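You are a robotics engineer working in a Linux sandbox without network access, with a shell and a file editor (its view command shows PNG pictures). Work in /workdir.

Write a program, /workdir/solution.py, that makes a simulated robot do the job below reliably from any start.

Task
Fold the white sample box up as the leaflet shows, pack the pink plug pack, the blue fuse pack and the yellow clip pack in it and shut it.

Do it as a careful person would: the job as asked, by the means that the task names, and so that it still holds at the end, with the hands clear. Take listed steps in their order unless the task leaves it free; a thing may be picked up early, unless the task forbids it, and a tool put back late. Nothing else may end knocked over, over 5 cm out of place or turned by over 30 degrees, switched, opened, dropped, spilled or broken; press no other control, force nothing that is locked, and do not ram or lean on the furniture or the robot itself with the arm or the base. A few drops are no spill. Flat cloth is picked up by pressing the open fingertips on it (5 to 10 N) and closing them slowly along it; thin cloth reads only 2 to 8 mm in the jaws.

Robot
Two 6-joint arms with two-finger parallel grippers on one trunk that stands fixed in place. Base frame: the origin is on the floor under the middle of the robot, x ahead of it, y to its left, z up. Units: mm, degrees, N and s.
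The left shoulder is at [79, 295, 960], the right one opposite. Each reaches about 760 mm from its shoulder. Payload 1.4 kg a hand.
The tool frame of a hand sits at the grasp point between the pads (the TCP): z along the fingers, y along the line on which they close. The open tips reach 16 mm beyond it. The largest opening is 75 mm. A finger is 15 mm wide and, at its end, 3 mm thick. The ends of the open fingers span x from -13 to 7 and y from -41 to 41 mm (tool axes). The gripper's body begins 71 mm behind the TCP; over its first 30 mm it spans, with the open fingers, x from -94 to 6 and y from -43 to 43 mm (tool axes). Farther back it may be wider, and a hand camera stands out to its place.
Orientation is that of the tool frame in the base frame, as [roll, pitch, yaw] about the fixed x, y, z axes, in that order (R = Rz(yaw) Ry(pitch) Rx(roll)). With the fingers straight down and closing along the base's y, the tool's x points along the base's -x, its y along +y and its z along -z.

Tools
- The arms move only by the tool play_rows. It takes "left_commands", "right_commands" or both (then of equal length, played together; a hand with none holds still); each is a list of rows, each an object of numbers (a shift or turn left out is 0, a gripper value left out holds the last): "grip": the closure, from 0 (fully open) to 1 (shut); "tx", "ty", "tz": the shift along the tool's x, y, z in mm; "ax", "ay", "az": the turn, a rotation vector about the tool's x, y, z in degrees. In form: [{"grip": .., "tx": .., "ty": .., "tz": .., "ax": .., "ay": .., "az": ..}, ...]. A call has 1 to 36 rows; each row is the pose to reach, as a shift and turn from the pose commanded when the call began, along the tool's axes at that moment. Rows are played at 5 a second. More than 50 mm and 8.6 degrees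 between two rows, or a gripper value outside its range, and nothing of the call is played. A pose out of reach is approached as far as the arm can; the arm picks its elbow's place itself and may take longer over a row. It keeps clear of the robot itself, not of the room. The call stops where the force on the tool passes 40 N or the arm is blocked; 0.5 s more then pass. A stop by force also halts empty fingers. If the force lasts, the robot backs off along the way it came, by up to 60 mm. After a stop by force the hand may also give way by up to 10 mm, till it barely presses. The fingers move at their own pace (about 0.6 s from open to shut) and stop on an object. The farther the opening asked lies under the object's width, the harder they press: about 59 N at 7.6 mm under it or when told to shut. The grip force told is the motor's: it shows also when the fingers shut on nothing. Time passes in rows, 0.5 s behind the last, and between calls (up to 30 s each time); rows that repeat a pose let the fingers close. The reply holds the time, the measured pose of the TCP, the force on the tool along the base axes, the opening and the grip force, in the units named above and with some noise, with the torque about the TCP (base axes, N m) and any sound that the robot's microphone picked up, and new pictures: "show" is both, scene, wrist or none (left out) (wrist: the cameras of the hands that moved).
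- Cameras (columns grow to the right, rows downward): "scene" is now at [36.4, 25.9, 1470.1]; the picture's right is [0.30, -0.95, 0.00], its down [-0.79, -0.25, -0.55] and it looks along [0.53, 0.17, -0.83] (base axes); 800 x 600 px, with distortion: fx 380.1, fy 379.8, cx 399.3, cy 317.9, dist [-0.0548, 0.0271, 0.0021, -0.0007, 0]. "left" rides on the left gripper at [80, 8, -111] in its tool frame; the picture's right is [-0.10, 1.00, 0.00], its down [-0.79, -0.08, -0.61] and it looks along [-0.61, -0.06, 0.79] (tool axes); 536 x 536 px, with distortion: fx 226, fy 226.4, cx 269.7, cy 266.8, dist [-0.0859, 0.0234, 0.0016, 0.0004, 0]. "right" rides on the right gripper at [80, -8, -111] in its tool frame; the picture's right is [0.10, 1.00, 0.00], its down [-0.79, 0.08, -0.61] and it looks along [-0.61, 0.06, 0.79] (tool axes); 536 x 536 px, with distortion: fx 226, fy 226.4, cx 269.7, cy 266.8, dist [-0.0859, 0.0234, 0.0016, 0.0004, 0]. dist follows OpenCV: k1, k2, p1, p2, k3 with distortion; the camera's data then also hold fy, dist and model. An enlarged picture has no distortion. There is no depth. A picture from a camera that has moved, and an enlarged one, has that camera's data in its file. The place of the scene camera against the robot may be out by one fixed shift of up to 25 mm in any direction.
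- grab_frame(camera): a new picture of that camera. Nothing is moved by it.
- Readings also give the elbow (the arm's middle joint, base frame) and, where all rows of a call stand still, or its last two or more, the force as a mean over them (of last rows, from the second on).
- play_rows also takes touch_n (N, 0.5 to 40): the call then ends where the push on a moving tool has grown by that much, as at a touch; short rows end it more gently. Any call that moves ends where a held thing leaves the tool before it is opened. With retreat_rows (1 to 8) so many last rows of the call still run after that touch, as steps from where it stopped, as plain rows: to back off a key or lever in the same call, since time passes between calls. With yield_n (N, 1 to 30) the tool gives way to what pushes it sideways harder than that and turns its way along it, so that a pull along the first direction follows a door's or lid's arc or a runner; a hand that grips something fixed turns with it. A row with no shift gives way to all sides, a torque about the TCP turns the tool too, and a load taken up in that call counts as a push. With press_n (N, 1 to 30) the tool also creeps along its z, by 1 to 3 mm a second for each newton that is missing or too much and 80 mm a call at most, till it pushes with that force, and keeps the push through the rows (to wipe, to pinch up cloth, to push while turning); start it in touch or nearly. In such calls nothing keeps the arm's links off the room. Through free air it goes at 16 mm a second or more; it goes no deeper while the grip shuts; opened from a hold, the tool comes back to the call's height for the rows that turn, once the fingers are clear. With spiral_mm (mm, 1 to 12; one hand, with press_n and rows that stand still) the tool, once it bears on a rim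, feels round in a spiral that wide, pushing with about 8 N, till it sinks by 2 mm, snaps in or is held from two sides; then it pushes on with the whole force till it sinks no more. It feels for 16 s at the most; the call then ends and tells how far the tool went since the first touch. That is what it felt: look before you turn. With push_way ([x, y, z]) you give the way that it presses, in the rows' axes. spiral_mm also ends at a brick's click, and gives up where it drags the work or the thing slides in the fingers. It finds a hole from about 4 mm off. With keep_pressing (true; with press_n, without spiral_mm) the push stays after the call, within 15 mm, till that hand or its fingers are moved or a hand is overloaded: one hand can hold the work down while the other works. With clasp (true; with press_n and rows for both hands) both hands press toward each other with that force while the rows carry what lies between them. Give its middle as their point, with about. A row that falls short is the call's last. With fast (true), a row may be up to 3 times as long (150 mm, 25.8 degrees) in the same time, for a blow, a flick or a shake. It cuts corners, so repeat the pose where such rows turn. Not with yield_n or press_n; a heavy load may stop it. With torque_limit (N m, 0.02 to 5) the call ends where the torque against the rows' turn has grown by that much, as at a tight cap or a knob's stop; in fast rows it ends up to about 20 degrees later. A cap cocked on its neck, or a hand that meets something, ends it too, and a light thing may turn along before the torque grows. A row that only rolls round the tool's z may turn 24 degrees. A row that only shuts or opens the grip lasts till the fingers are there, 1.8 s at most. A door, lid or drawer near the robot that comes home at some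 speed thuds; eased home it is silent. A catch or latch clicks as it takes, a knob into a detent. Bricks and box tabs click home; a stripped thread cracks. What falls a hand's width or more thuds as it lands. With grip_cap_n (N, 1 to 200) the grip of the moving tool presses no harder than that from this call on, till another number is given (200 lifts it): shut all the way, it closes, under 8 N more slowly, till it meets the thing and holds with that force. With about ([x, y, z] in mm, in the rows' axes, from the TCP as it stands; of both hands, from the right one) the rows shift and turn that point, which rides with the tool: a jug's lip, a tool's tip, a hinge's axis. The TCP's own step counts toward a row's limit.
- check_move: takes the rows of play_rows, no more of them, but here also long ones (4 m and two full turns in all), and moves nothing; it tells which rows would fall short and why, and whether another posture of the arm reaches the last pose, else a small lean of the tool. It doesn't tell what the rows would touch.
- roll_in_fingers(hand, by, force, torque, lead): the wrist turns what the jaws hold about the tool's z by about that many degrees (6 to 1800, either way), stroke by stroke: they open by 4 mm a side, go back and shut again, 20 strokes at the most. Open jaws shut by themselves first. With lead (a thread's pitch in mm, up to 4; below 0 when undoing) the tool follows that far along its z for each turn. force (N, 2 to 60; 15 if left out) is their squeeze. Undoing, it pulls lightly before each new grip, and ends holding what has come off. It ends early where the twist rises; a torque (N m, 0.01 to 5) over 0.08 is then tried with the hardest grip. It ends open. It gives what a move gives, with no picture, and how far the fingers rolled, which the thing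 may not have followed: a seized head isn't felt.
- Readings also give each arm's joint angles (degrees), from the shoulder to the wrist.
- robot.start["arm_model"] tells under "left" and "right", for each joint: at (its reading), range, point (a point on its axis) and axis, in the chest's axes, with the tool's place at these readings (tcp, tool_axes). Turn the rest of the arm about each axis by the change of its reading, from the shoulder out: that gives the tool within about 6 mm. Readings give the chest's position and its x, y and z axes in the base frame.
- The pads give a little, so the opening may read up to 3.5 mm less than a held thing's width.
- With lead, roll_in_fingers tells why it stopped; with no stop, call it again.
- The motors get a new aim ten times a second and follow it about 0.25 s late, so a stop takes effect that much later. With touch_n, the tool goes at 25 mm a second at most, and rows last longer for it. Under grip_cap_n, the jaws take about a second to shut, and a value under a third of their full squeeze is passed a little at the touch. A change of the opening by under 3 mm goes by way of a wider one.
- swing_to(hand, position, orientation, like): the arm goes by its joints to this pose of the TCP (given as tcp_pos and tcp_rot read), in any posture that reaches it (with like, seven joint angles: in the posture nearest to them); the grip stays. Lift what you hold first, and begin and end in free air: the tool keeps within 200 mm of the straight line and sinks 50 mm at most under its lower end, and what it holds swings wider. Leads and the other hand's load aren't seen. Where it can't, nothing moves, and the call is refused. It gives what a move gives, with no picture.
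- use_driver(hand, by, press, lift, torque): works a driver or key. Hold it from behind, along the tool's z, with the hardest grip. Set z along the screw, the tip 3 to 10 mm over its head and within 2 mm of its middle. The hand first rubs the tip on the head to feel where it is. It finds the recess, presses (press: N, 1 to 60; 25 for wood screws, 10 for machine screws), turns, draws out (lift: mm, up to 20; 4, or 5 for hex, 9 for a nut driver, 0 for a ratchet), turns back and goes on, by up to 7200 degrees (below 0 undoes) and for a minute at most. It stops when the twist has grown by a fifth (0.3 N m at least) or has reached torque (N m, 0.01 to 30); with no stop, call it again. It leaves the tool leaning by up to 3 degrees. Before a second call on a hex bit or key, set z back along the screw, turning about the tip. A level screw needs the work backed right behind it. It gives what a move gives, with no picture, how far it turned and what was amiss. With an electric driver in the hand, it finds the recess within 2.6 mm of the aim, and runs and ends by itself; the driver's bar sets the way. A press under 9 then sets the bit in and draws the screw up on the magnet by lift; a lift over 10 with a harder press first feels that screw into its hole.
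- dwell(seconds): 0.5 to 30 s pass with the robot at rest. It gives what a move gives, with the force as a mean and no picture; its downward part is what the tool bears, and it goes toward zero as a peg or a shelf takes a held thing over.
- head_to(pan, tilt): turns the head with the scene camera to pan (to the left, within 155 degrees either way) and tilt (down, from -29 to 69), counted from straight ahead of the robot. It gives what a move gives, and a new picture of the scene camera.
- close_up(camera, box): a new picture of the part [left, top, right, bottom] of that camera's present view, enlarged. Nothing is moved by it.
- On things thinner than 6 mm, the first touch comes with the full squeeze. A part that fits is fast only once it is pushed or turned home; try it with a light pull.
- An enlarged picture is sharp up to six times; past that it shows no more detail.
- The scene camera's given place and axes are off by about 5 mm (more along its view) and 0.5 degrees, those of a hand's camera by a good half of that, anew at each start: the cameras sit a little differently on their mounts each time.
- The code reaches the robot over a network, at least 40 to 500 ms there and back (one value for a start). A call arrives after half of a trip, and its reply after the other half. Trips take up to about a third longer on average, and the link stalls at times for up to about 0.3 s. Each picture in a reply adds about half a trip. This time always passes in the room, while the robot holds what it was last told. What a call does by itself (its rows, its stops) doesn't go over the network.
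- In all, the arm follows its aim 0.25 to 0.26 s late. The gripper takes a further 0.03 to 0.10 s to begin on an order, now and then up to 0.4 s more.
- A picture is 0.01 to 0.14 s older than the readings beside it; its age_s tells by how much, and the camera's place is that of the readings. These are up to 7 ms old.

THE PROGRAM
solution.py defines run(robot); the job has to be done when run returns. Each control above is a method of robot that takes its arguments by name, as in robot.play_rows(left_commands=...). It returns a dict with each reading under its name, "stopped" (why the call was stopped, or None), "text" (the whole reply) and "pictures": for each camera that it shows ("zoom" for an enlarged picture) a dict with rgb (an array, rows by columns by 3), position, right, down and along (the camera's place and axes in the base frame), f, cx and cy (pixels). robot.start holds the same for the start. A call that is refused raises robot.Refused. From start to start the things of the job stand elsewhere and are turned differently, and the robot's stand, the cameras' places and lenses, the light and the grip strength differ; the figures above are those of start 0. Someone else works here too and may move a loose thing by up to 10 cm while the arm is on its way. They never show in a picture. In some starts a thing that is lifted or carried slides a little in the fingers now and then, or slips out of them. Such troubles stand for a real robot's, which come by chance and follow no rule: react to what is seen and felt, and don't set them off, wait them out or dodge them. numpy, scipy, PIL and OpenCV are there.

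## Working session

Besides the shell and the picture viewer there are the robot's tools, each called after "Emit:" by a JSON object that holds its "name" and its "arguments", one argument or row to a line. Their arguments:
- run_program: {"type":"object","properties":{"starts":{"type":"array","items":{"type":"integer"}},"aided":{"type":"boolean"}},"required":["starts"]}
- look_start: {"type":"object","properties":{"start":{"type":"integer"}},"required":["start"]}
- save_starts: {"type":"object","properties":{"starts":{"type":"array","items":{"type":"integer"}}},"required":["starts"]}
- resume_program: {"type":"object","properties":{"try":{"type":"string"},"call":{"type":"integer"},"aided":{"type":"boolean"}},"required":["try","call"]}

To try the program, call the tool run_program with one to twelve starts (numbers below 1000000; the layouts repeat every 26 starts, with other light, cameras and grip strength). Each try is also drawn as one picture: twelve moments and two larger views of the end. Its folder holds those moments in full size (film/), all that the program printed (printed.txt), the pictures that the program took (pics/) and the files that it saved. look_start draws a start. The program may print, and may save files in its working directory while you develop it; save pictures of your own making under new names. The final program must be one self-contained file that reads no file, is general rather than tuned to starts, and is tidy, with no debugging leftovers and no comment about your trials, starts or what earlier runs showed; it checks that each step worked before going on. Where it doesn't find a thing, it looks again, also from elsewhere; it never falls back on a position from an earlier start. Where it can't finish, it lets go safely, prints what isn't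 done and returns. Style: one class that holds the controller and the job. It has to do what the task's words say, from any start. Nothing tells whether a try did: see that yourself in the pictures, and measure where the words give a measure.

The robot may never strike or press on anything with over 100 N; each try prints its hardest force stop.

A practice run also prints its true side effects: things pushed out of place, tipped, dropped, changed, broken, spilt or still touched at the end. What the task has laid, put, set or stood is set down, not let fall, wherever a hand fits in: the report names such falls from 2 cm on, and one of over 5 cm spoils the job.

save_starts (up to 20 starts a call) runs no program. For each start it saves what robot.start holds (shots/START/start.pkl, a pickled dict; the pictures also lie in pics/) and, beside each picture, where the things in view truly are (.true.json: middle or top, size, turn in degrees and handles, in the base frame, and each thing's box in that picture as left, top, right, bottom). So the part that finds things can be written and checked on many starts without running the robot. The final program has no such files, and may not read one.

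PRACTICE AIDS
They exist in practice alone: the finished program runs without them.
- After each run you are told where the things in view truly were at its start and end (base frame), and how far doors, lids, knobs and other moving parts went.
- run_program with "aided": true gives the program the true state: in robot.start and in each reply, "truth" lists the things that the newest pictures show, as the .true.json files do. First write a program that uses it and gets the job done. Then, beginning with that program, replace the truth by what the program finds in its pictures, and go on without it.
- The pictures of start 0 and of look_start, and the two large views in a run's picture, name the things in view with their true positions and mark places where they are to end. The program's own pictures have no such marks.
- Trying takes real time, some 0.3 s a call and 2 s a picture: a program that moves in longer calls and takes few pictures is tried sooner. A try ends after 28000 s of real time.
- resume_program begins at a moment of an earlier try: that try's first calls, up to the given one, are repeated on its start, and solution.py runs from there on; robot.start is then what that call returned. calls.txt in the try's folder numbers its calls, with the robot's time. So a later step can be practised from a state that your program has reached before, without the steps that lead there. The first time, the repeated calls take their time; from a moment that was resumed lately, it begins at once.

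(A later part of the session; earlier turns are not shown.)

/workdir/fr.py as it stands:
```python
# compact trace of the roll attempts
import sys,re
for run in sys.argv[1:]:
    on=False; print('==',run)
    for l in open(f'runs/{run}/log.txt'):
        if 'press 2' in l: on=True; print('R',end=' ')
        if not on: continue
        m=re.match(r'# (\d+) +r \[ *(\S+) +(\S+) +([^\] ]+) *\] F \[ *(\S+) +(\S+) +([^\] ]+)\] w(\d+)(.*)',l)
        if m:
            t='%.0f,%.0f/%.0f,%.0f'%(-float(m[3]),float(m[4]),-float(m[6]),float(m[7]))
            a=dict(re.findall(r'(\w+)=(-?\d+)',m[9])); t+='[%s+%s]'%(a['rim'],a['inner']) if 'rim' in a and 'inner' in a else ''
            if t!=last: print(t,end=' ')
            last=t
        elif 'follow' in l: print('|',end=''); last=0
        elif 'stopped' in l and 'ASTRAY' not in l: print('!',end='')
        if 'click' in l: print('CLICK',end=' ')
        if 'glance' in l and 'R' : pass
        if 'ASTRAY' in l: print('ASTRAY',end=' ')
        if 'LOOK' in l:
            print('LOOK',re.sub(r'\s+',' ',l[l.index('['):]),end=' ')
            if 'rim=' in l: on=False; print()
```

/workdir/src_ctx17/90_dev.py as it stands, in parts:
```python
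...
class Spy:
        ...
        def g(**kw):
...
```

```bash
cd /workdir; python3 fr.py 079_start107 079_start139 079_start131 079_start116 079_start109 079_start141 078_start106 2>&1 | cut -c1-1100
```

```text
== 079_start107
R |106,43/-0,0[12+2] 107,43/1,-1[12+2] 105,45/-0,-0[12+2] 94,52/0,-1[12+2] 83,57/1,0[12+2] 71,60/2,0[12+2] |65,58/3,0[20+4] |67,53/3,4[21+5] |68,49/5,3[19+3] |68,47/6,7[19+2] |68,46/4,11[19+2] |68,46/5,14[19+2] |68,45/5,15[20+2] |69,44/4,18[20+2] |70,43/5,18[20+2] |70,43/5,16[20+2] |70,43/4,18[20+2] |70,43/3,17[20+2] |68,46/6,12[20+2] |66,50/6,1[19+2] 66,46/7,14[23+2] 64,44/8,18[26+2] 63,45/9,19[27+2] 65,51/7,18[32+2] 65,51/6,20[33+2] 65,51/7,20[33+2] 64,50/7,22[36+2] 64,50/6,23[40+2] ASTRAY LOOK [-23.3 27.4 3.4] front=53 rim=12  
R |116,30/0,1[20+2] 95,32/1,0[20+2] 82,40/1,-0[20+2] 68,46/2,-1[20+2] 63,47/3,-2[29+3] 61,47/3,0[30+4] 54,53/5,-1[36+6] 49,54/5,4[48+8] 48,50/2,7[62+8] |39,55/3,2[63+6] 34,48/2,11[82+6] 39,47/-1,14[84+4] 48,46/-0,14[95+5] 48,46/-0,15[95+5] 48,46/-0,16[96+5] 49,45/0,18[97+5] ASTRAY LOOK [-21.4 34.7 8.3] front=57 rim=28  
R LOOK [-21.5 35. 8.2]  |117,31/1,-1[56+2] 95,32/1,-0[56+2] 81,42/2,-0[56+2] 68,46/2,1[56+2] 53,51/4,-1[57+2] 54,50/1,2[57+2] 55,51/1,0[57+2] 56,51/0,0[57+2] 46,51/4,-0[66+2] 48,49/4,5[73+10] 48,40/2,6[95+10] |45,44/4,0[93+7] 46,40/3,11[99+15] 50,26/0,9[98+54] 52,20/-1,6[98+60] 52,18/-2,9[98+60] 52,18/-1,10[98+60] 52,17/-1,11[98+60] |49,19/1,1[91+70] 51,20/1,2[83+80] 52,20/-1,2[84+80] 54,25/-1,-1[86+75] 54,25/-2,-2[86+75] 54,26/-4,-2[86+75] |53,25/0,-0[86+77] 54,20/-1,17[86+78] 54,19/-1,18[86+78] 54,18/-1,18[86+78] |52,18/2,19[80+86] 54,23/1,3[78+90] 50,25/0,2[74+71] 49,65/0,-0[58+51] LOOK [-23.6 36.2 9. ] front=55 rim=56  
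R LOOK [-23.3 36.2 9. ]  |116,30/-0,-0[58+51] 93,34/1,-0[58+51] 81,42/1,1[58+51] 67,46/1,-1[58+51] 55,49/3,-1[58+51] 55,49/1,-1[58+51] 56,49/2,0[58+51] 56,50/2,1[58+51] 46,49/4,-1[58+51] 47,42/3,1[64+55] 48,36/2,5[68+63] |46,33/4,-0[75+66] !50,32/0,1[81+75] 46,20/3,6[87+75] 49,4/-0,5[82+82] 50,4/-1,8[82+82] 50,4/-1,6[82+82] 51,4/-1,5[82+82] 51,4/-1,3[82+82] |!52,6/-1,0[70+108] 54,11/-0,-0[70+108] 55,11/-0,-0[74+106] 55,11/0,-0[76+102] 58,20/-1,-1[77+102] 58,27/0,-1[77+102] |55,27/-0,0[78+102] CLICK 55,20/-1,15[81+100] 55,17/-1,16[81+100] 55,14/-2,15[81+100] |54,14/1,17[81+100] 55,18/-1,3[81+100] 54,18/0,-0[80+98] 48,66/-0,-1[80+98] |56,61/-0,-1[80+98] 56,62/-1,-1[80+98] 55,61/-1,-0[80+98] 57,60/-1,-1[80+98] 57,56/-1,-0[80+98] 57,52/-0,-0[80+98] 56,55/1,-1[80+98] 56,50/-1,4[80+98] 56,46/-0,14[80+98] 57,45/-0,16[80+98] 55,67/1,-0[81+98] LOOK [-26.1 39.5 9.4] front=90 rim=75  
== 079_start139
R |105,42/-0,-0[13+2] 104,46/-0,0[13+2] 96,52/2,-0[13+2] 85,55/1,-1[13+2] 69,60/1,1[15+2] |67,55/3,2[20+3] |70,48/3,2[17+2] |69,47/5,8[18+2] |68,46/4,8[18+2] |68,45/6,12[18+2] |68,44/6,11[18+2] |69,43/5,15[19+2] |69,42/5,18[20+2] |70,42/4,19[20+2] |70,41/4,19[20+2] |70,41/4,20[20+2] |70,41/4,20[20+2] |68,45/5,12[20+2] |66,49/6,2[20+2] 65,44/7,13[23+2] 64,43/7,17[25+2] 63,44/8,18[27+2] 64,50/7,17[30+2] 65,50/5,19[30+2] 65,50/5,20[31+2] 65,50/5,22[31+2] 64,49/5,23[31+2] ASTRAY LOOK [-89.4 -13.7 -1.8] front=54 rim=8  
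R |117,29/-0,-2[14+2] 94,33/1,0[14+2] 81,40/0,-1[14+2] 69,43/2,-1[14+2] 65,44/5,1[21+2] 63,47/5,-1[22+2] 60,50/6,0[23+3] 58,51/4,1[25+5] 55,54/6,2[28+6] 51,55/5,4[39+9] 47,48/2,8[67+9] |38,52/3,2[69+5] 37,46/1,12[81+7] 42,46/-1,13[82+6] 43,46/-3,15[82+6] 43,45/-3,15[82+5] 43,45/-2,16[82+5] 43,45/-2,18[82+5] ASTRAY LOOK [-85.5 -6.9 4. ] front=48 rim=32  
R |116,26/0,0[48+2] 115,28/-1,0[48+2] 93,37/1,-0[48+2] 80,43/1,0[48+2] 67,48/3,-1[49+2] 51,51/3,0[51+2] 52,50/0,0[51+2] 53,50/0,-1[51+2] 54,50/0,1[52+2] 46,50/5,0[65+4] 47,50/3,4[69+8] 48,46/3,8[73+14] |45,46/4,1[84+7] 46,40/3,11[98+12] 49,21/0,9[98+56] 52,19/-1,9[98+56] 52,18/-2,10[98+56] 52,18/-2,11[98+56] 51,16/-1,12[98+57] |50,20/0,2[96+63] 52,20/1,2[89+73] 51,20/-0,3[88+74] 54,26/-1,0[91+68] |54,26/0,-0[91+70] 53,19/-0,16[91+70] 53,17/-2,19[91+70] 54,16/-2,19[90+70] |50,17/1,17[85+79] 54,22/1,2[83+82] 49,22/0,1[80+63] 48,66/0,-1[58+45] LOOK [-86.3 -5.7 3.9] front=58 rim=49  
R |116,28/1,-0[58+45] 93,35/0,1[58+45] 80,42/1,-0[59+45] 69,45/0,-1[58+45] 54,48/3,-0[58+45] 55,51/1,-1[58+45] 55,50/1,0[58+45] 56,49/-0,-1[58+45] 46,45/4,-1[58+45] 47,40/3,2[67+54] 48,36/1,5[69+60] |46,33/4,-2[79+60] !51,33/-2,1[82+61] 46,20/3,6[90+70] 49,6/0,5[86+77] 50,5/-0,7[86+78] 51,4/-1,6[85+78] 51,5/-1,4[85+78] 51,5/-1,4[85+79] |!50,6/0,0[78+90] 56,6/-1,0[70+108] 56,6/-1,0[74+106] 57,10/0,-0[76+102] 58,18/-0,0[77+102] 58,24/0,0[77+102] |56,22/-1,0[78+102] CLICK 55,8/-1,12[82+98] 56,0/-1,15[83+98] 56,0/-2,16[83+98] |55,1/-1,14[83+98] 56,6/-1,0[83+98] 57,9/-0,-0[82+97] 50,66/-1,-0[82+97] |58,59/1,0[82+97] 57,62/-0,-1[82+97] 57,61/1,0[82+97] 57,52/-0,-0[82+97] 57,49/-0,4[82+97] 56,45/0,13[82+97] 55,43/-0,19[82+97] 58,63/-0,0[82+97] LOOK [-88.1 -2.3 4.4] front=90 rim=88  
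== 079_start131
R LOOK [-58. 20.2 3.4]  |108,45/1,-0[15+2] 105,47/0,-0[15+2] 95,50/2,-1[15+2] 84,54/2,-0[15+2] 72,59/2,0[16+2] |65,59/3,1[24+4] |63,58/3,5[28+6] |60,56/5,6[34+8] |58,52/4,7[46+10] |55,46/1,8[68+10] |56,45/2,11[71+11] |56,42/1,10[85+12] |56,36/1,12[99+13] |50,36/1,6[98+11] |48,41/2,-1[93+7] 51,33/0,6[96+30] !51,23/-0,10[98+55] 54,10/-2,5[96+62] 53,8/-1,7[96+62] 52,4/0,8[96+61] 52,4/-0,9[96+61] 52,5/0,7[96+61] 52,5/-0,5[96+61] 52,5/-1,5[96+61] |53,6/-0,2[78+89] 58,6/-1,2[71+109] 59,9/1,0[76+102] 58,24/-0,-0[78+101] |58,24/-2,-0[78+102] CLICK 58,18/-0,16[81+100] 59,10/-0,16[82+99] 59,3/-0,16[84+97] |59,4/-1,14[84+97] 58,7/0,-3[84+97] 59,10/0,-1[83+96] 51,64/-3,-1[83+96] |58,58/1,-0[83+96] 57,62/1,-0[83+96] 57,56/-2,0[83+96] 57,53/-1,1[83+96] 58,50/-2,4[83+96] 57,47/-0,16[84+96] 58,47/0,18[85+94] 58,60/1,0[86+93] LOOK [-60.8 20.6 3.3] front=90 rim=82  
== 079_start116
R LOOK [-37.9 -6.4 12.8]  |107,45/0,2[17+1] 96,48/-0,-1[17+1] 86,54/0,0[17+1] 71,58/2,0[18+1] |65,57/3,1[26+3] |64,55/3,4[31+4] |62,54/4,5[36+6] |60,52/3,8[43+8] |57,46/2,8[64+8] |58,44/2,11[70+9] |57,38/1,9[91+10] |51,35/1,8[98+12] |48,42/2,-1[92+6] 51,29/0,6[98+30] !52,30/1,9[98+40] !52,31/0,-0[97+36] !51,31/0,-0[97+36] !54,27/-0,9[98+40] 53,7/-1,6[96+62] 51,3/1,7[96+60] 51,4/-1,7[96+60] 51,4/-0,5[96+60] 51,4/-1,4[96+59] 51,4/-0,2[96+59] |53,6/-0,1[80+86] 58,6/-1,0[71+109] 58,10/1,-0[70+108] 59,22/1,-1[70+108] |57,24/-2,0[70+109] CLICK 57,18/0,16[81+100] 58,16/0,18[81+100] 58,12/1,18[81+100] |57,12/-1,17[81+100] 58,16/-0,0[81+100] 55,20/1,-0[81+98] 51,66/0,-0[81+98] |60,61/3,-0[81+98] 56,63/2,1[81+98] 57,60/-1,1[81+98] 56,60/1,-1[81+98] 56,54/2,0[81+98] 58,49/-2,4[81+98] 57,46/1,14[81+98] 57,45/1,17[81+98] 58,64/1,0[81+98] LOOK [-40.2 -4.5 12.7] front=91 rim=75  
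== 079_start109
R LOOK [-4.8 4.5 -0.1]  |105,47/0,1[4+24] 97,50/2,0[4+24] 86,56/2,-1[4+24] 69,60/4,1[5+25] |64,59/4,2[9+31] |63,58/3,4[11+35] |61,56/3,5[14+39] |59,54/5,6[17+44] |58,52/3,8[24+47] |56,44/1,7[52+46] |56,38/1,9[69+46] |52,37/1,7[70+47] |51,34/2,-2[92+39] !52,34/2,0[88+44] !52,29/-0,4[90+51] !50,30/-1,4[90+50] 51,28/-1,4[89+50] !52,27/2,1[89+51] 54,18/-3,5[97+58] 53,8/-3,6[96+62] 51,4/1,6[96+61] 49,5/1,5[96+59] 49,5/-2,6[96+59] 50,5/-2,4[96+59] 50,5/-3,3[96+59] |52,7/-1,0[79+88] 57,7/-0,-0[71+109] 55,14/1,0[76+103] 60,20/1,-1[77+102] 57,26/0,-1[77+102] |56,25/-0,-0[78+102] CLICK 58,13/-2,13[80+100] 58,5/-1,13[81+100] 58,2/0,14[81+100] |58,3/-1,14[81+100] 57,8/-3,0[81+100] 57,12/1,-0[81+98] 51,65/1,-0[81+98] |58,60/3,-1[81+98] 56,65/3,0[81+98] 56,65/-0,0[81+98] 57,58/-1,1[81+98] 56,55/0,-0[81+98] 57,52/-1,1[81+98] 57,50/2,4[81+98] 59,46/0,13[81+98] 57,45/0,17[81+98] 57,62/3,-1[81+98] LOOK [-3.6 7.5 0.2] front=91 rim=90  
== 079_start141
R |104,45/0,1[6+22] 95,50/2,1[7+22] 85,54/1,0[7+22] 71,55/4,0[8+22] |68,56/3,2[10+24] |66,55/3,2[12+28] |66,54/3,4[14+30] |64,52/6,5[19+36] |63,50/4,8[24+39] |61,46/3,9[44+39] |60,39/-0,9[70+39] |53,37/1,7[71+42] |49,41/2,-1[75+30] 54,32/-0,6[91+35] 56,18/-1,7[98+55] 56,7/-1,5[96+62] 53,4/1,6[96+60] 52,5/2,6[96+59] 52,4/0,5[96+59] 52,4/0,4[96+59] 51,5/2,4[96+59] |54,5/-2,1[77+91] 59,6/-1,0[70+110] 58,10/2,0[70+108] 57,24/0,1[70+108] |59,24/-0,0[69+111] 60,21/-1,18[69+111] 61,20/0,22[69+111] 60,20/3,23[70+110] |61,21/1,19[70+110] 59,23/4,2[70+110] 52,20/1,1[67+81] 50,65/1,-0[50+59] LOOK [-20. 6.7 0.4] front=54 rim=57  
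R |117,29/-0,2[50+59] 93,37/1,0[50+59] 80,42/-0,-0[50+59] 70,47/2,1[50+59] 56,50/1,0[50+59] 49,48/5,-1[50+59] 50,43/3,0[55+63] 52,29/2,3[68+78] |50,32/3,-2[65+77] 53,16/2,3[77+89] 55,5/1,3[76+89] 55,5/0,6[76+89] !54,5/-2,5[76+89] 55,4/-2,6[76+90] 55,4/-2,4[76+90] |!55,5/3,-0[75+95] 55,6/-1,0[75+95] 59,6/-2,0[73+107] 56,11/-0,-0[74+104] 58,23/-1,0[74+104] |58,24/-1,0[75+105] CLICK 61,18/0,15[80+100] 62,5/-1,16[83+98] 61,3/1,17[83+98] |61,4/-2,14[83+98] 59,5/2,1[83+98] 56,13/1,-0[82+97] 52,64/2,-0[82+97] |58,60/3,1[82+97] 56,58/2,0[82+97] 57,54/-3,0[82+97] 58,49/-2,5[82+97] 59,47/-0,16[82+97] 60,46/1,20[82+97] 57,63/-4,-0[82+97] LOOK [-23.5 7.6 1. ] front=90 rim=90  
== 078_start106
R |105,44/0,-0[1+14] 95,47/1,-1[2+15] 86,52/2,0[2+15] 74,57/2,-1[2+15] |65,59/4,0[7+19] |63,56/6,4[11+25] |62,56/3,6[13+26] |59,54/5,7[19+29] |54,48/4,8[48+29] |55,41/1,10[70+30] |56,40/2,11[73+31] |55,34/0,11[97+31] |50,31/-1,4[98+28] |47,43/2,-1[79+19] 51,31/0,6[97+29] !50,32/0,5[97+26] !!50,33/-1,9[97+31] !49,33/-1,9[97+32] !48,33/-2,9[97+33] !ASTRAY !LOOK [ 4.1 10.1 0.9] front=54 rim=38  
R LOOK [ 4.4 10.1 1. ]  |115,29/1,-0[57+17] 94,35/0,-2[57+17] 81,41/1,0[57+17] 68,45/2,1[57+17] 54,48/3,-1[58+17] 47,48/3,-1[61+17] 48,47/3,3[68+20] 50,42/3,8[73+30] |47,43/4,-0[82+22] !51,34/3,8[95+45] !49,29/2,7[97+52] 51,11/-0,5[85+79] 53,10/-2,6[85+79] |!55,11/2,1[70+108] !ASTRAY LOOK [ 3.4 11.6 1.7] front=55 rim=63  
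R LOOK [ 3.4 11.6 1.7]  |115,30/1,0[54+59] 93,34/1,-0[54+59] 81,40/2,-0[54+59] 66,47/1,-0[54+59] 56,48/2,0[54+59] 46,47/4,-2[54+59] 48,41/3,-0[58+61] 51,32/0,1[68+74] |48,38/3,-2[62+70] 51,13/1,2[78+89] 54,5/0,2[77+89] 54,4/0,5[77+89] 54,4/-0,4[77+89] 54,4/-0,2[77+89] 54,4/-0,1[77+89] |54,6/-1,-0[74+96] 58,6/-1,-0[73+107] 57,7/-0,-0[75+103] 56,25/0,-0[76+103] |58,24/-1,0[77+104] CLICK 59,13/-1,13[81+99] 59,2/-1,20[84+97] 60,1/-0,22[84+97] |58,3/0,12[84+97] 58,6/-0,-2[84+97] 58,10/-0,-0[83+96] 49,66/-0,-0[83+96] |56,59/-2,-1[83+96] 56,57/-1,1[83+96] 56,53/-2,0[83+96] 57,51/0,1[83+96] 57,49/-1,4[83+96] 57,46/0,14[84+96] 58,42/-0,25[90+89] 57,61/1,-1[90+89] LOOK [-0.6 11.5 1. ] front=90 rim=61  
```

```bash
cd /workdir; for f in runs/081_*/log.txt runs/079_*/log.txt; do echo "$(basename $(dirname $f)) $(grep -A14 'follow right \[-40.5  75' $f | grep -m6 '^# [0-9]* *r ' | awk '{gsub(/[][]/,""); printf "%s/%s ", $6, $10}') $(grep 'way lid' $f | grep right | tail -1 | awk '{print $NF}') $(grep LOOK $f | tail -1 | sed 's/.*c0/c0/')"; done; grep -h -A3 'carry' runs/081_*/log.txt runs/079_*/log.txt >/dev/null; for f in runs/081_*/log.txt runs/079_*/log.txt; do echo "$(basename $(dirname $f)) $(awk '/carry/{c=1} c&&/glance/{printf "%s | ", substr($0,index($0,"glance")+7); c=0}' $f)"; done
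```

```text
081_start156 59.1/0. 56.7/1. 51./3. 46.2/11. 55.4/-1. 80.8/0.  32 c0.37 [-62.3 -92.2  25.3] back=89 lid=90 
081_start165 59.5/0. 56.2/2. 52.9/5. 53.2/13. 59.8/0. 82.1/0.  32 c0.39 [-82.1  -6.8 -14.5] back=88 lid=87 
081_start25 58.5/1. 56./2. 51.1/6. 47.3/11. 54./-0. 77.8/0.  28 c0.47 [-73.1 -42.7 -10.9] back=87 lid=91 
081_start39 57.4/1. 54.3/1. 49.6/4. 45.6/10. 51.1/-0. 78.1/-1.  8 c0.49 [-30.1  -7.1   1.8] back=88 lid=91 
081_start40 59./0. 56.4/2. 51.2/6. 47.5/11. 53.9/0. 80.9/-1.  28 c0.54 [-74.7 -24.9  12.2] back=87 lid=92 
081_start41 59.2/1. 56.1/2. 51.1/3. 47.2/11. 52.2/0. 74.5/-1.  28 c0.53 [-80.5 -16.1 -19.4] back=88 lid=91 
081_start42 57.6/0. 56./1. 50.1/3. 48.5/7. 48.5/7. 48.5/8.  32 c0.28 [-59.7 -21.2  -0.2] back=87 lid=93 
081_start43 58.2/1. 57.3/4. 52.7/5. 49.6/11. 52.6/-0. 81.7/-0.  32 c0.41 [-72.9 -24.9   7.1] back=90 lid=90 
081_start47 57.7/3. 55.2/2. 52.7/6. 51.8/14. 56.9/3. 75.8/-0.  24 c0.32 [-4.9  0.4  0.4] back=88 lid=86 
081_start48 57.3/1. 55.6/3. 52.3/5. 53.3/13. 57./-0. 76.9/0.  24 c0.46 [-25.9  -1.7   5.8] back=87 lid=97 
081_start49   c0.39 [-20.5  15.5   3.1] front=53 rim=48 
081_start50 58.8/1. 56.3/2. 51.6/3. 46.6/11. 53./-1. 80.1/-0.  32 c0.34 [-90.5 -91.4   0.4] back=89 lid=92 
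079_start107 57.9/2. 55.4/2. 55.5/1. 55.2/1.  32 c0.28 [-4.5 -7.  10.4] back=89/87 lid=93/93 
079_start109 60.4/1. 56./3. 54.2/3. 54.5/2.  32 c0.53 [-21.4 -15.8   3.3] rim=82/90 back=86/87 lid=93/95 
079_start116 57.7/1. 55.9/2. 51.1/4. 46.2/10.  28 c0.53 [-49.1 -16.   19.8] back=88/87 lid=98/92 NBE=97/89 
079_start130 58.7/1. 56./2. 51./3. 46.4/10.  32 c0.39 [-83.2 -98.8  12.2] back=87/87 lid=98/93 NFE=102/90 NBE=100/89 
079_start131 58.5/0. 57.8/3. 52.9/5. 48.7/12.  32 c0.49 [-59.6  17.    5.4] back=88/87 lid=93/92 NBE=102/89 
079_start132 57.1/0. 54.1/2. 48.6/5. 45.5/10.  8 c0.54 [-14.4  -0.9   2.1] back=88/87 lid=90/92 NBE=100/89 
079_start133 56.9/1. 54.4/3. 54.9/2. 55.2/2.  32 c0.52 [-25.5  19.1   2.5] back=89/87 lid=97/95 
079_start134 61.6/2. 61.1/2. 60.9/5. 60.3/5. 51./6. 46.8/12.  32 c0.52 [-32.1  -8.1   6.9] rim=74/90 back=89/87 lid=90/92 FS=82/89 NFE=104/90 NBE=103/89 
079_start136 59.2/1. 57.1/3. 50.7/4. 46.2/11.  24 c0.43 [ -7.6 -29.3  36.6] back=89/87 lid=92/92 
079_start139 62.4/1. 62./2. 61.8/4. 61.3/4. 64.2/6. 62.5/14.  32 c0.46 [-75.9 -12.8 -18.6] back=87/87 lid=91/91 NFE=100/90 NBE=100/89 NW=97/138 
079_start141 58.9/1. 55.1/2. 50.9/4. 47.3/10.  28 c0.32 [-26.4   4.2   6.2] back=90/87 lid=90/92 
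079_start83 58.3/3. 55.2/3. 50.2/4. 45.5/11.  28 c0.50 [-26.7 -28.3  10.5] back=88/87 lid=92/93 FS=82/89 
081_start156 0.62 [0.6 1.8 0.7] | 0.59 [-0.7 -0.5  0.1] | 0.39 [-1.5  2.1  0.3] | 
081_start165 0.72 [-0.5  1.5 -0.2] | 0.73 [-3.3  0.7  0.2] | 0.73 [-0.5  0.6  0. ] | 
081_start25 0.85 [0.7 1.2 0.1] | 0.73 [-0.1  0.7  0.2] | 0.84 [ 0.7  0.  -0. ] | 
081_start39 0.72 [-0.7  1.5  0.2] | 0.39 [-2.7  8.5 -5. ] | 0.53 [-0.9 11.1 -0.1] | 0.60 [ 2.  -2.1  0.2] | 
081_start40 0.73 [ 1.2  0.7 -0.1] | 0.78 [-0.5 -0.6 -0.1] | 0.74 [ 1.8  0.5 -0.5] | 0.78 [-0.9 -6.3 -0.5] | 
081_start41 0.74 [2.7 0.7 0.1] | 0.65 [0.6 0.  0.3] | 0.82 [-2.2 -7.3 -0.7] | 
081_start42 0.79 [-0.5  0.7  0.2] | 0.86 [ 1.8 -1.2 -0.7] | 0.73 [-1.6 -9.3 -0.2] | 0.56 [-3.3  1.8 -0.1] | 
081_start43 0.87 [-1.5 -1.8  0.1] | 0.87 [-0.5 -0.6 -0.3] | 0.79 [-0.9  0.5 -0.1] | 0.70 [-1.2 -1.2 -0.3] | 
081_start47 0.36 [3.4 6.3 2.2] | 0.63 [1.1 2.1 0.5] | 0.69 [ 0.4  1.5 -0. ] | 
081_start48 0.30 [-1.5 10.2  0.7] | 0.57 [ 3.3 -7.9 -0.9] | 0.56 [ 3.8 -7.9 -1.2] | 0.61 [2.1 2.  1.1] | 0.69 [0.  0.7 0.8] | 
081_start49 
081_start50 0.60 [ 2.2 -0.7  0.2] | 0.60 [ 2.1 -0.6  0.4] | 0.46 [-5.8 -1.9  0. ] | 
079_start107 0.80 [-1.2  2.2  0. ] | 0.61 [ 2.  -1.2  0.5] | 0.59 [-0.5  2.2  0.3] | 
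079_start109 0.67 [0.9 1.5 0.1] | 0.72 [-3.2 -1.8  0.3] | 0.41 [0.5 0.  0.2] | 0.80 [2.3 0.  0.4] | 
079_start116 0.67 [0.9 1.5 0. ] | 0.40 [ 0.5 -0.6  0.2] | 0.60 [ 1.2  1.5 -0.3] | 
079_start130 0.83 [0.  0.  0.5] | 0.78 [0.5 0.6 0.2] | 0.39 [-5.8 -5.8  0.4] | 
079_start131 0.69 [4.9 2.2 1.1] | 0.72 [3.4 0.7 0.8] | 0.60 [-3.3  1.4  0.1] | 0.59 [ 1.2  1.2 -0.4] | 0.71 [-0.   2.7  0.3] | 
079_start132 0.81 [ 0.5  1.2 -0.1] | 0.78 [-0.7 -7.3  0.1] | 0.75 [-2.6 -5.2  1.2] | 0.81 [ 0.4  0.9 -0.1] | 
079_start133 0.83 [-0.6  0.   0. ] | 0.48 [1.5 0.  0.1] | 0.74 [0.  0.7 0. ] | 
079_start134 0.68 [2.7 0.9 0.6] | 0.49 [ 2.2 -0.7  0.8] | 0.51 [1.1 0.9 0.4] | 
079_start136 0.75 [2.  1.5 0.6] | 0.89 [-0.7 13.3 -0.5] | 0.43 [-0.7 -2.6 -0.1] | 0.45 [5.7 1.5 1.2] | 
079_start139 0.84 [2.7 2.7 0.3] | 0.73 [-3.  -1.1  0.4] | 0.66 [1.5 1.2 0.1] | 0.69 [1.3 2.2 0.1] | 0.82 [2.1 0.5 0.4] | 
079_start141 0.82 [0.9 1.1 0.3] | 0.72 [2.7 0.  0.3] | 0.61 [3.9 0.7 0.5] | 
079_start83 0.76 [1.5 0.  0. ] | 0.59 [ 2.1 -1.1  0.5] | 0.62 [ 2.1 -0.7  0.1] | 
```

```bash
cd /workdir; cat > /tmp/e.py <<'E'
import glob,re,numpy as np
num=lambda s:np.array([float(x) for x in re.findall(r'-?\d+\.?\d*',s[s.index('['):s.index(']')])])
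for f in sorted(glob.glob('runs/07[6-9]_*/log.txt')+glob.glob('runs/081_*/log.txt')):
    L=open(f).read().split('\n'); box=None; g=None; c=None
    for l in L:
        if 'LOOK' in l:
            b=num(l)
            if g is not None:
                a=np.radians(box[2]); d=b-box; real=np.array([d[0]*np.cos(a)+d[1]*np.sin(a),-d[0]*np.sin(a)+d[1]*np.cos(a),d[2]])
                if np.hypot(*num(g)[:2])>3.6 or np.hypot(*real[:2])>3.6: print(f[5:-8],c[4:50],'|',g[g.index('glance'):],'real',real.round(1))
            box=b; g=None; c=None
        elif 'carry' in l: c=l
        elif c and 'glance' in l and g is None: g=l
E
python3 /tmp/e.py
```

```text
076_start53 carry blue fuse pack left 30 lean 37 [26. 23.  | glance 0.87 [3.9 0.6 0.3] real [0. 0. 0.]
076_start54 carry blue fuse pack right 50 lean 9 [-26. -23 | glance 0.72 [-1.5 15.1 -0.3] real [-0.  -0.2  0.1]
076_start56 carry pink plug pack left 36 lean 9 [-25.  23. | glance 0.66 [ 1.5  3.3 -0. ] real [0. 0. 0.]
076_start56 carry yellow clip pack left 55 lean 18 [36.  3 | glance 0.57 [4.9 2.2 0.8] real [-0.1  0.  -0.1]
076_start59 carry blue fuse pack right 50 lean 14 [ 26. -2 | glance 0.19 [-4.   7.3  6. ] real [0. 0. 0.]
076_start61 carry pink plug pack left 36 lean 25 [-25.  23 | glance 0.79 [3.3 2.1 0.6] real [0.1 0.  0. ]
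076_start61 carry blue fuse pack right 30 lean 19 [   0. - | glance 0.29 [-8.7 -4.1  0.1] real [0. 0. 0.]
077_start30 carry yellow clip pack left 55 lean 18 [36.  3 | glance 0.51 [3.7 0.2 1. ] real [0. 0. 0.]
077_start60 carry blue fuse pack right 50 lean 7 [-26. -23 | glance 0.79 [-2.7 -6.8  0.4] real [-0.  -0.3  0.1]
077_start79 carry yellow clip pack right 55 lean 24 [ -70. | glance 0.89 [-6.1 -4.6  0.5] real [ 0.1 -0.   0.1]
077_start80 carry blue fuse pack right 50 lean 7 [-26. -23 | glance 0.58 [-1.9 15.1 -2. ] real [-0.3  0.2 -0.1]
077_start80 carry yellow clip pack right 55 lean 18 [36.   | glance 0.73 [3.7 1.5 1. ] real [ 0.2 -0.   0.1]
077_start84 carry blue fuse pack right 50 lean 24 [-26. -2 | glance 0.40 [-3.   9.  -3.8] real [-0.3  0.  -0.1]
077_start84 carry yellow clip pack left 55 lean 18 [ 36.   | glance 0.54 [4.9 0.6 1.5] real [ 0.1 -0.   0.1]
077_start87 carry blue fuse pack right 50 lean 18 [-26. -2 | glance 0.90 [-3.9 -6.  -0.7] real [-0.4 -0.1 -0.2]
077_start90 carry yellow clip pack left 55 lean 25 [ 36.   | glance 0.69 [3.9 0.  0.9] real [-0.  -0.1  0. ]
078_start105 carry pink plug pack left 36 lean 14 [ 25.  23 | glance 0.69 [4.8 0.9 1. ] real [0.  0.  0.1]
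078_start106 carry blue fuse pack right 50 lean 18 [-26. -2 | glance 0.62 [-0.9 -6.6 -0.1] real [-2.4 -0.8 -1. ]
078_start106 carry yellow clip pack right 40 lean 19 [36.   | glance 0.76 [ 0.  15.1 -1.3] real [ 0.2 -0.   0.1]
078_start112 carry blue fuse pack right 50 lean 0 [-26. -23 | glance 0.39 [-1.5 -9.1 -0.1] real [0. 0. 0.]
078_start113 carry blue fuse pack right 30 lean 9 [ -70. -1 | glance 0.75 [-3.3  1.8  1. ] real [0. 0. 0.]
078_start114 carry blue fuse pack left 50 lean 7 [-26. -23. | glance 0.57 [-1.8 -6.7  0.1] real [-0.6 -0.2 -0.1]
079_start109 carry blue fuse pack right 30 lean 25 [ -70. - | glance 0.72 [-3.2 -1.8  0.3] real [0.  0.3 0. ]
079_start130 carry yellow clip pack left 40 lean 31 [-36.   | glance 0.39 [-5.8 -5.8  0.4] real [0. 0. 0.]
079_start131 carry pink plug pack left 36 lean 14 [ 25.  23 | glance 0.69 [4.9 2.2 1.1] real [ 0.2 -0.   0. ]
079_start132 carry blue fuse pack right 50 lean 14 [-26. -2 | glance 0.78 [-0.7 -7.3  0.1] real [ 0.6 -0.   0.2]
079_start132 carry blue fuse pack right 50 lean 9 [-26. -23 | glance 0.75 [-2.6 -5.2  1.2] real [-0.1  0.  -0.1]
079_start134 carry yellow clip pack left 40 lean 0 [36.  3. | glance 0.51 [1.1 0.9 0.4] real [ 3.9 -0.8  0.2]
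079_start136 carry blue fuse pack right 50 lean 18 [-26. -2 | glance 0.89 [-0.7 13.3 -0.5] real [-0.3 -0.2 -0.1]
079_start136 carry yellow clip pack left 55 lean 12 [ 36.   | glance 0.45 [5.7 1.5 1.2] real [0.3 0.2 0. ]
079_start139 carry pink plug pack left 36 lean 19 [-25.  23 | glance 0.84 [2.7 2.7 0.3] real [0.  0.2 0. ]
079_start139 carry yellow clip pack left 40 lean 6 [ 36.    | glance 0.82 [2.1 0.5 0.4] real [ 6.9  1.2 -1.1]
079_start141 carry yellow clip pack left 55 lean 24 [ 36.   | glance 0.61 [3.9 0.7 0.5] real [0.  0.1 0. ]
081_start39 carry blue fuse pack right 50 lean 19 [-26. -2 | glance 0.39 [-2.7  8.5 -5. ] real [0. 0. 0.]
081_start39 carry yellow clip pack right 40 lean 19 [35. - | glance 0.53 [-0.9 11.1 -0.1] real [-0.3 -0.5  0. ]
081_start40 carry yellow clip pack right 40 lean 24 [-35.  | glance 0.78 [-0.9 -6.3 -0.5] real [-3.6 -1.5 -1.8]
081_start41 carry yellow clip pack right 40 lean 24 [-35.  | glance 0.82 [-2.2 -7.3 -0.7] real [-3.  -1.  -1.2]
081_start42 carry yellow clip pack right 40 lean 19 [-35.  | glance 0.73 [-1.6 -9.3 -0.2] real [-0.1 -0.  -0.1]
081_start42 carry yellow clip pack left 40 lean 19 [-35.   | glance 0.56 [-3.3  1.8 -0.1] real [0. 0. 0.]
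081_start47 carry pink plug pack right 62 lean 25 [ 25. -2 | glance 0.36 [3.4 6.3 2.2] real [0. 0. 0.]
081_start48 carry pink plug pack right 36 lean 9 [   0. -1 | glance 0.30 [-1.5 10.2  0.7] real [0. 0. 0.]
081_start48 carry pink plug pack left 62 lean 7 [ 25. -24. | glance 0.57 [ 3.3 -7.9 -0.9] real [-0.1 -0.1  0. ]
081_start48 carry pink plug pack left 62 lean 7 [ 25. -24. | glance 0.56 [ 3.8 -7.9 -1.2] real [ 0.1 -0.1 -0.1]
081_start50 carry yellow clip pack left 40 lean 19 [-35.   | glance 0.46 [-5.8 -1.9  0. ] real [-0.2 -0.   0.1]
```

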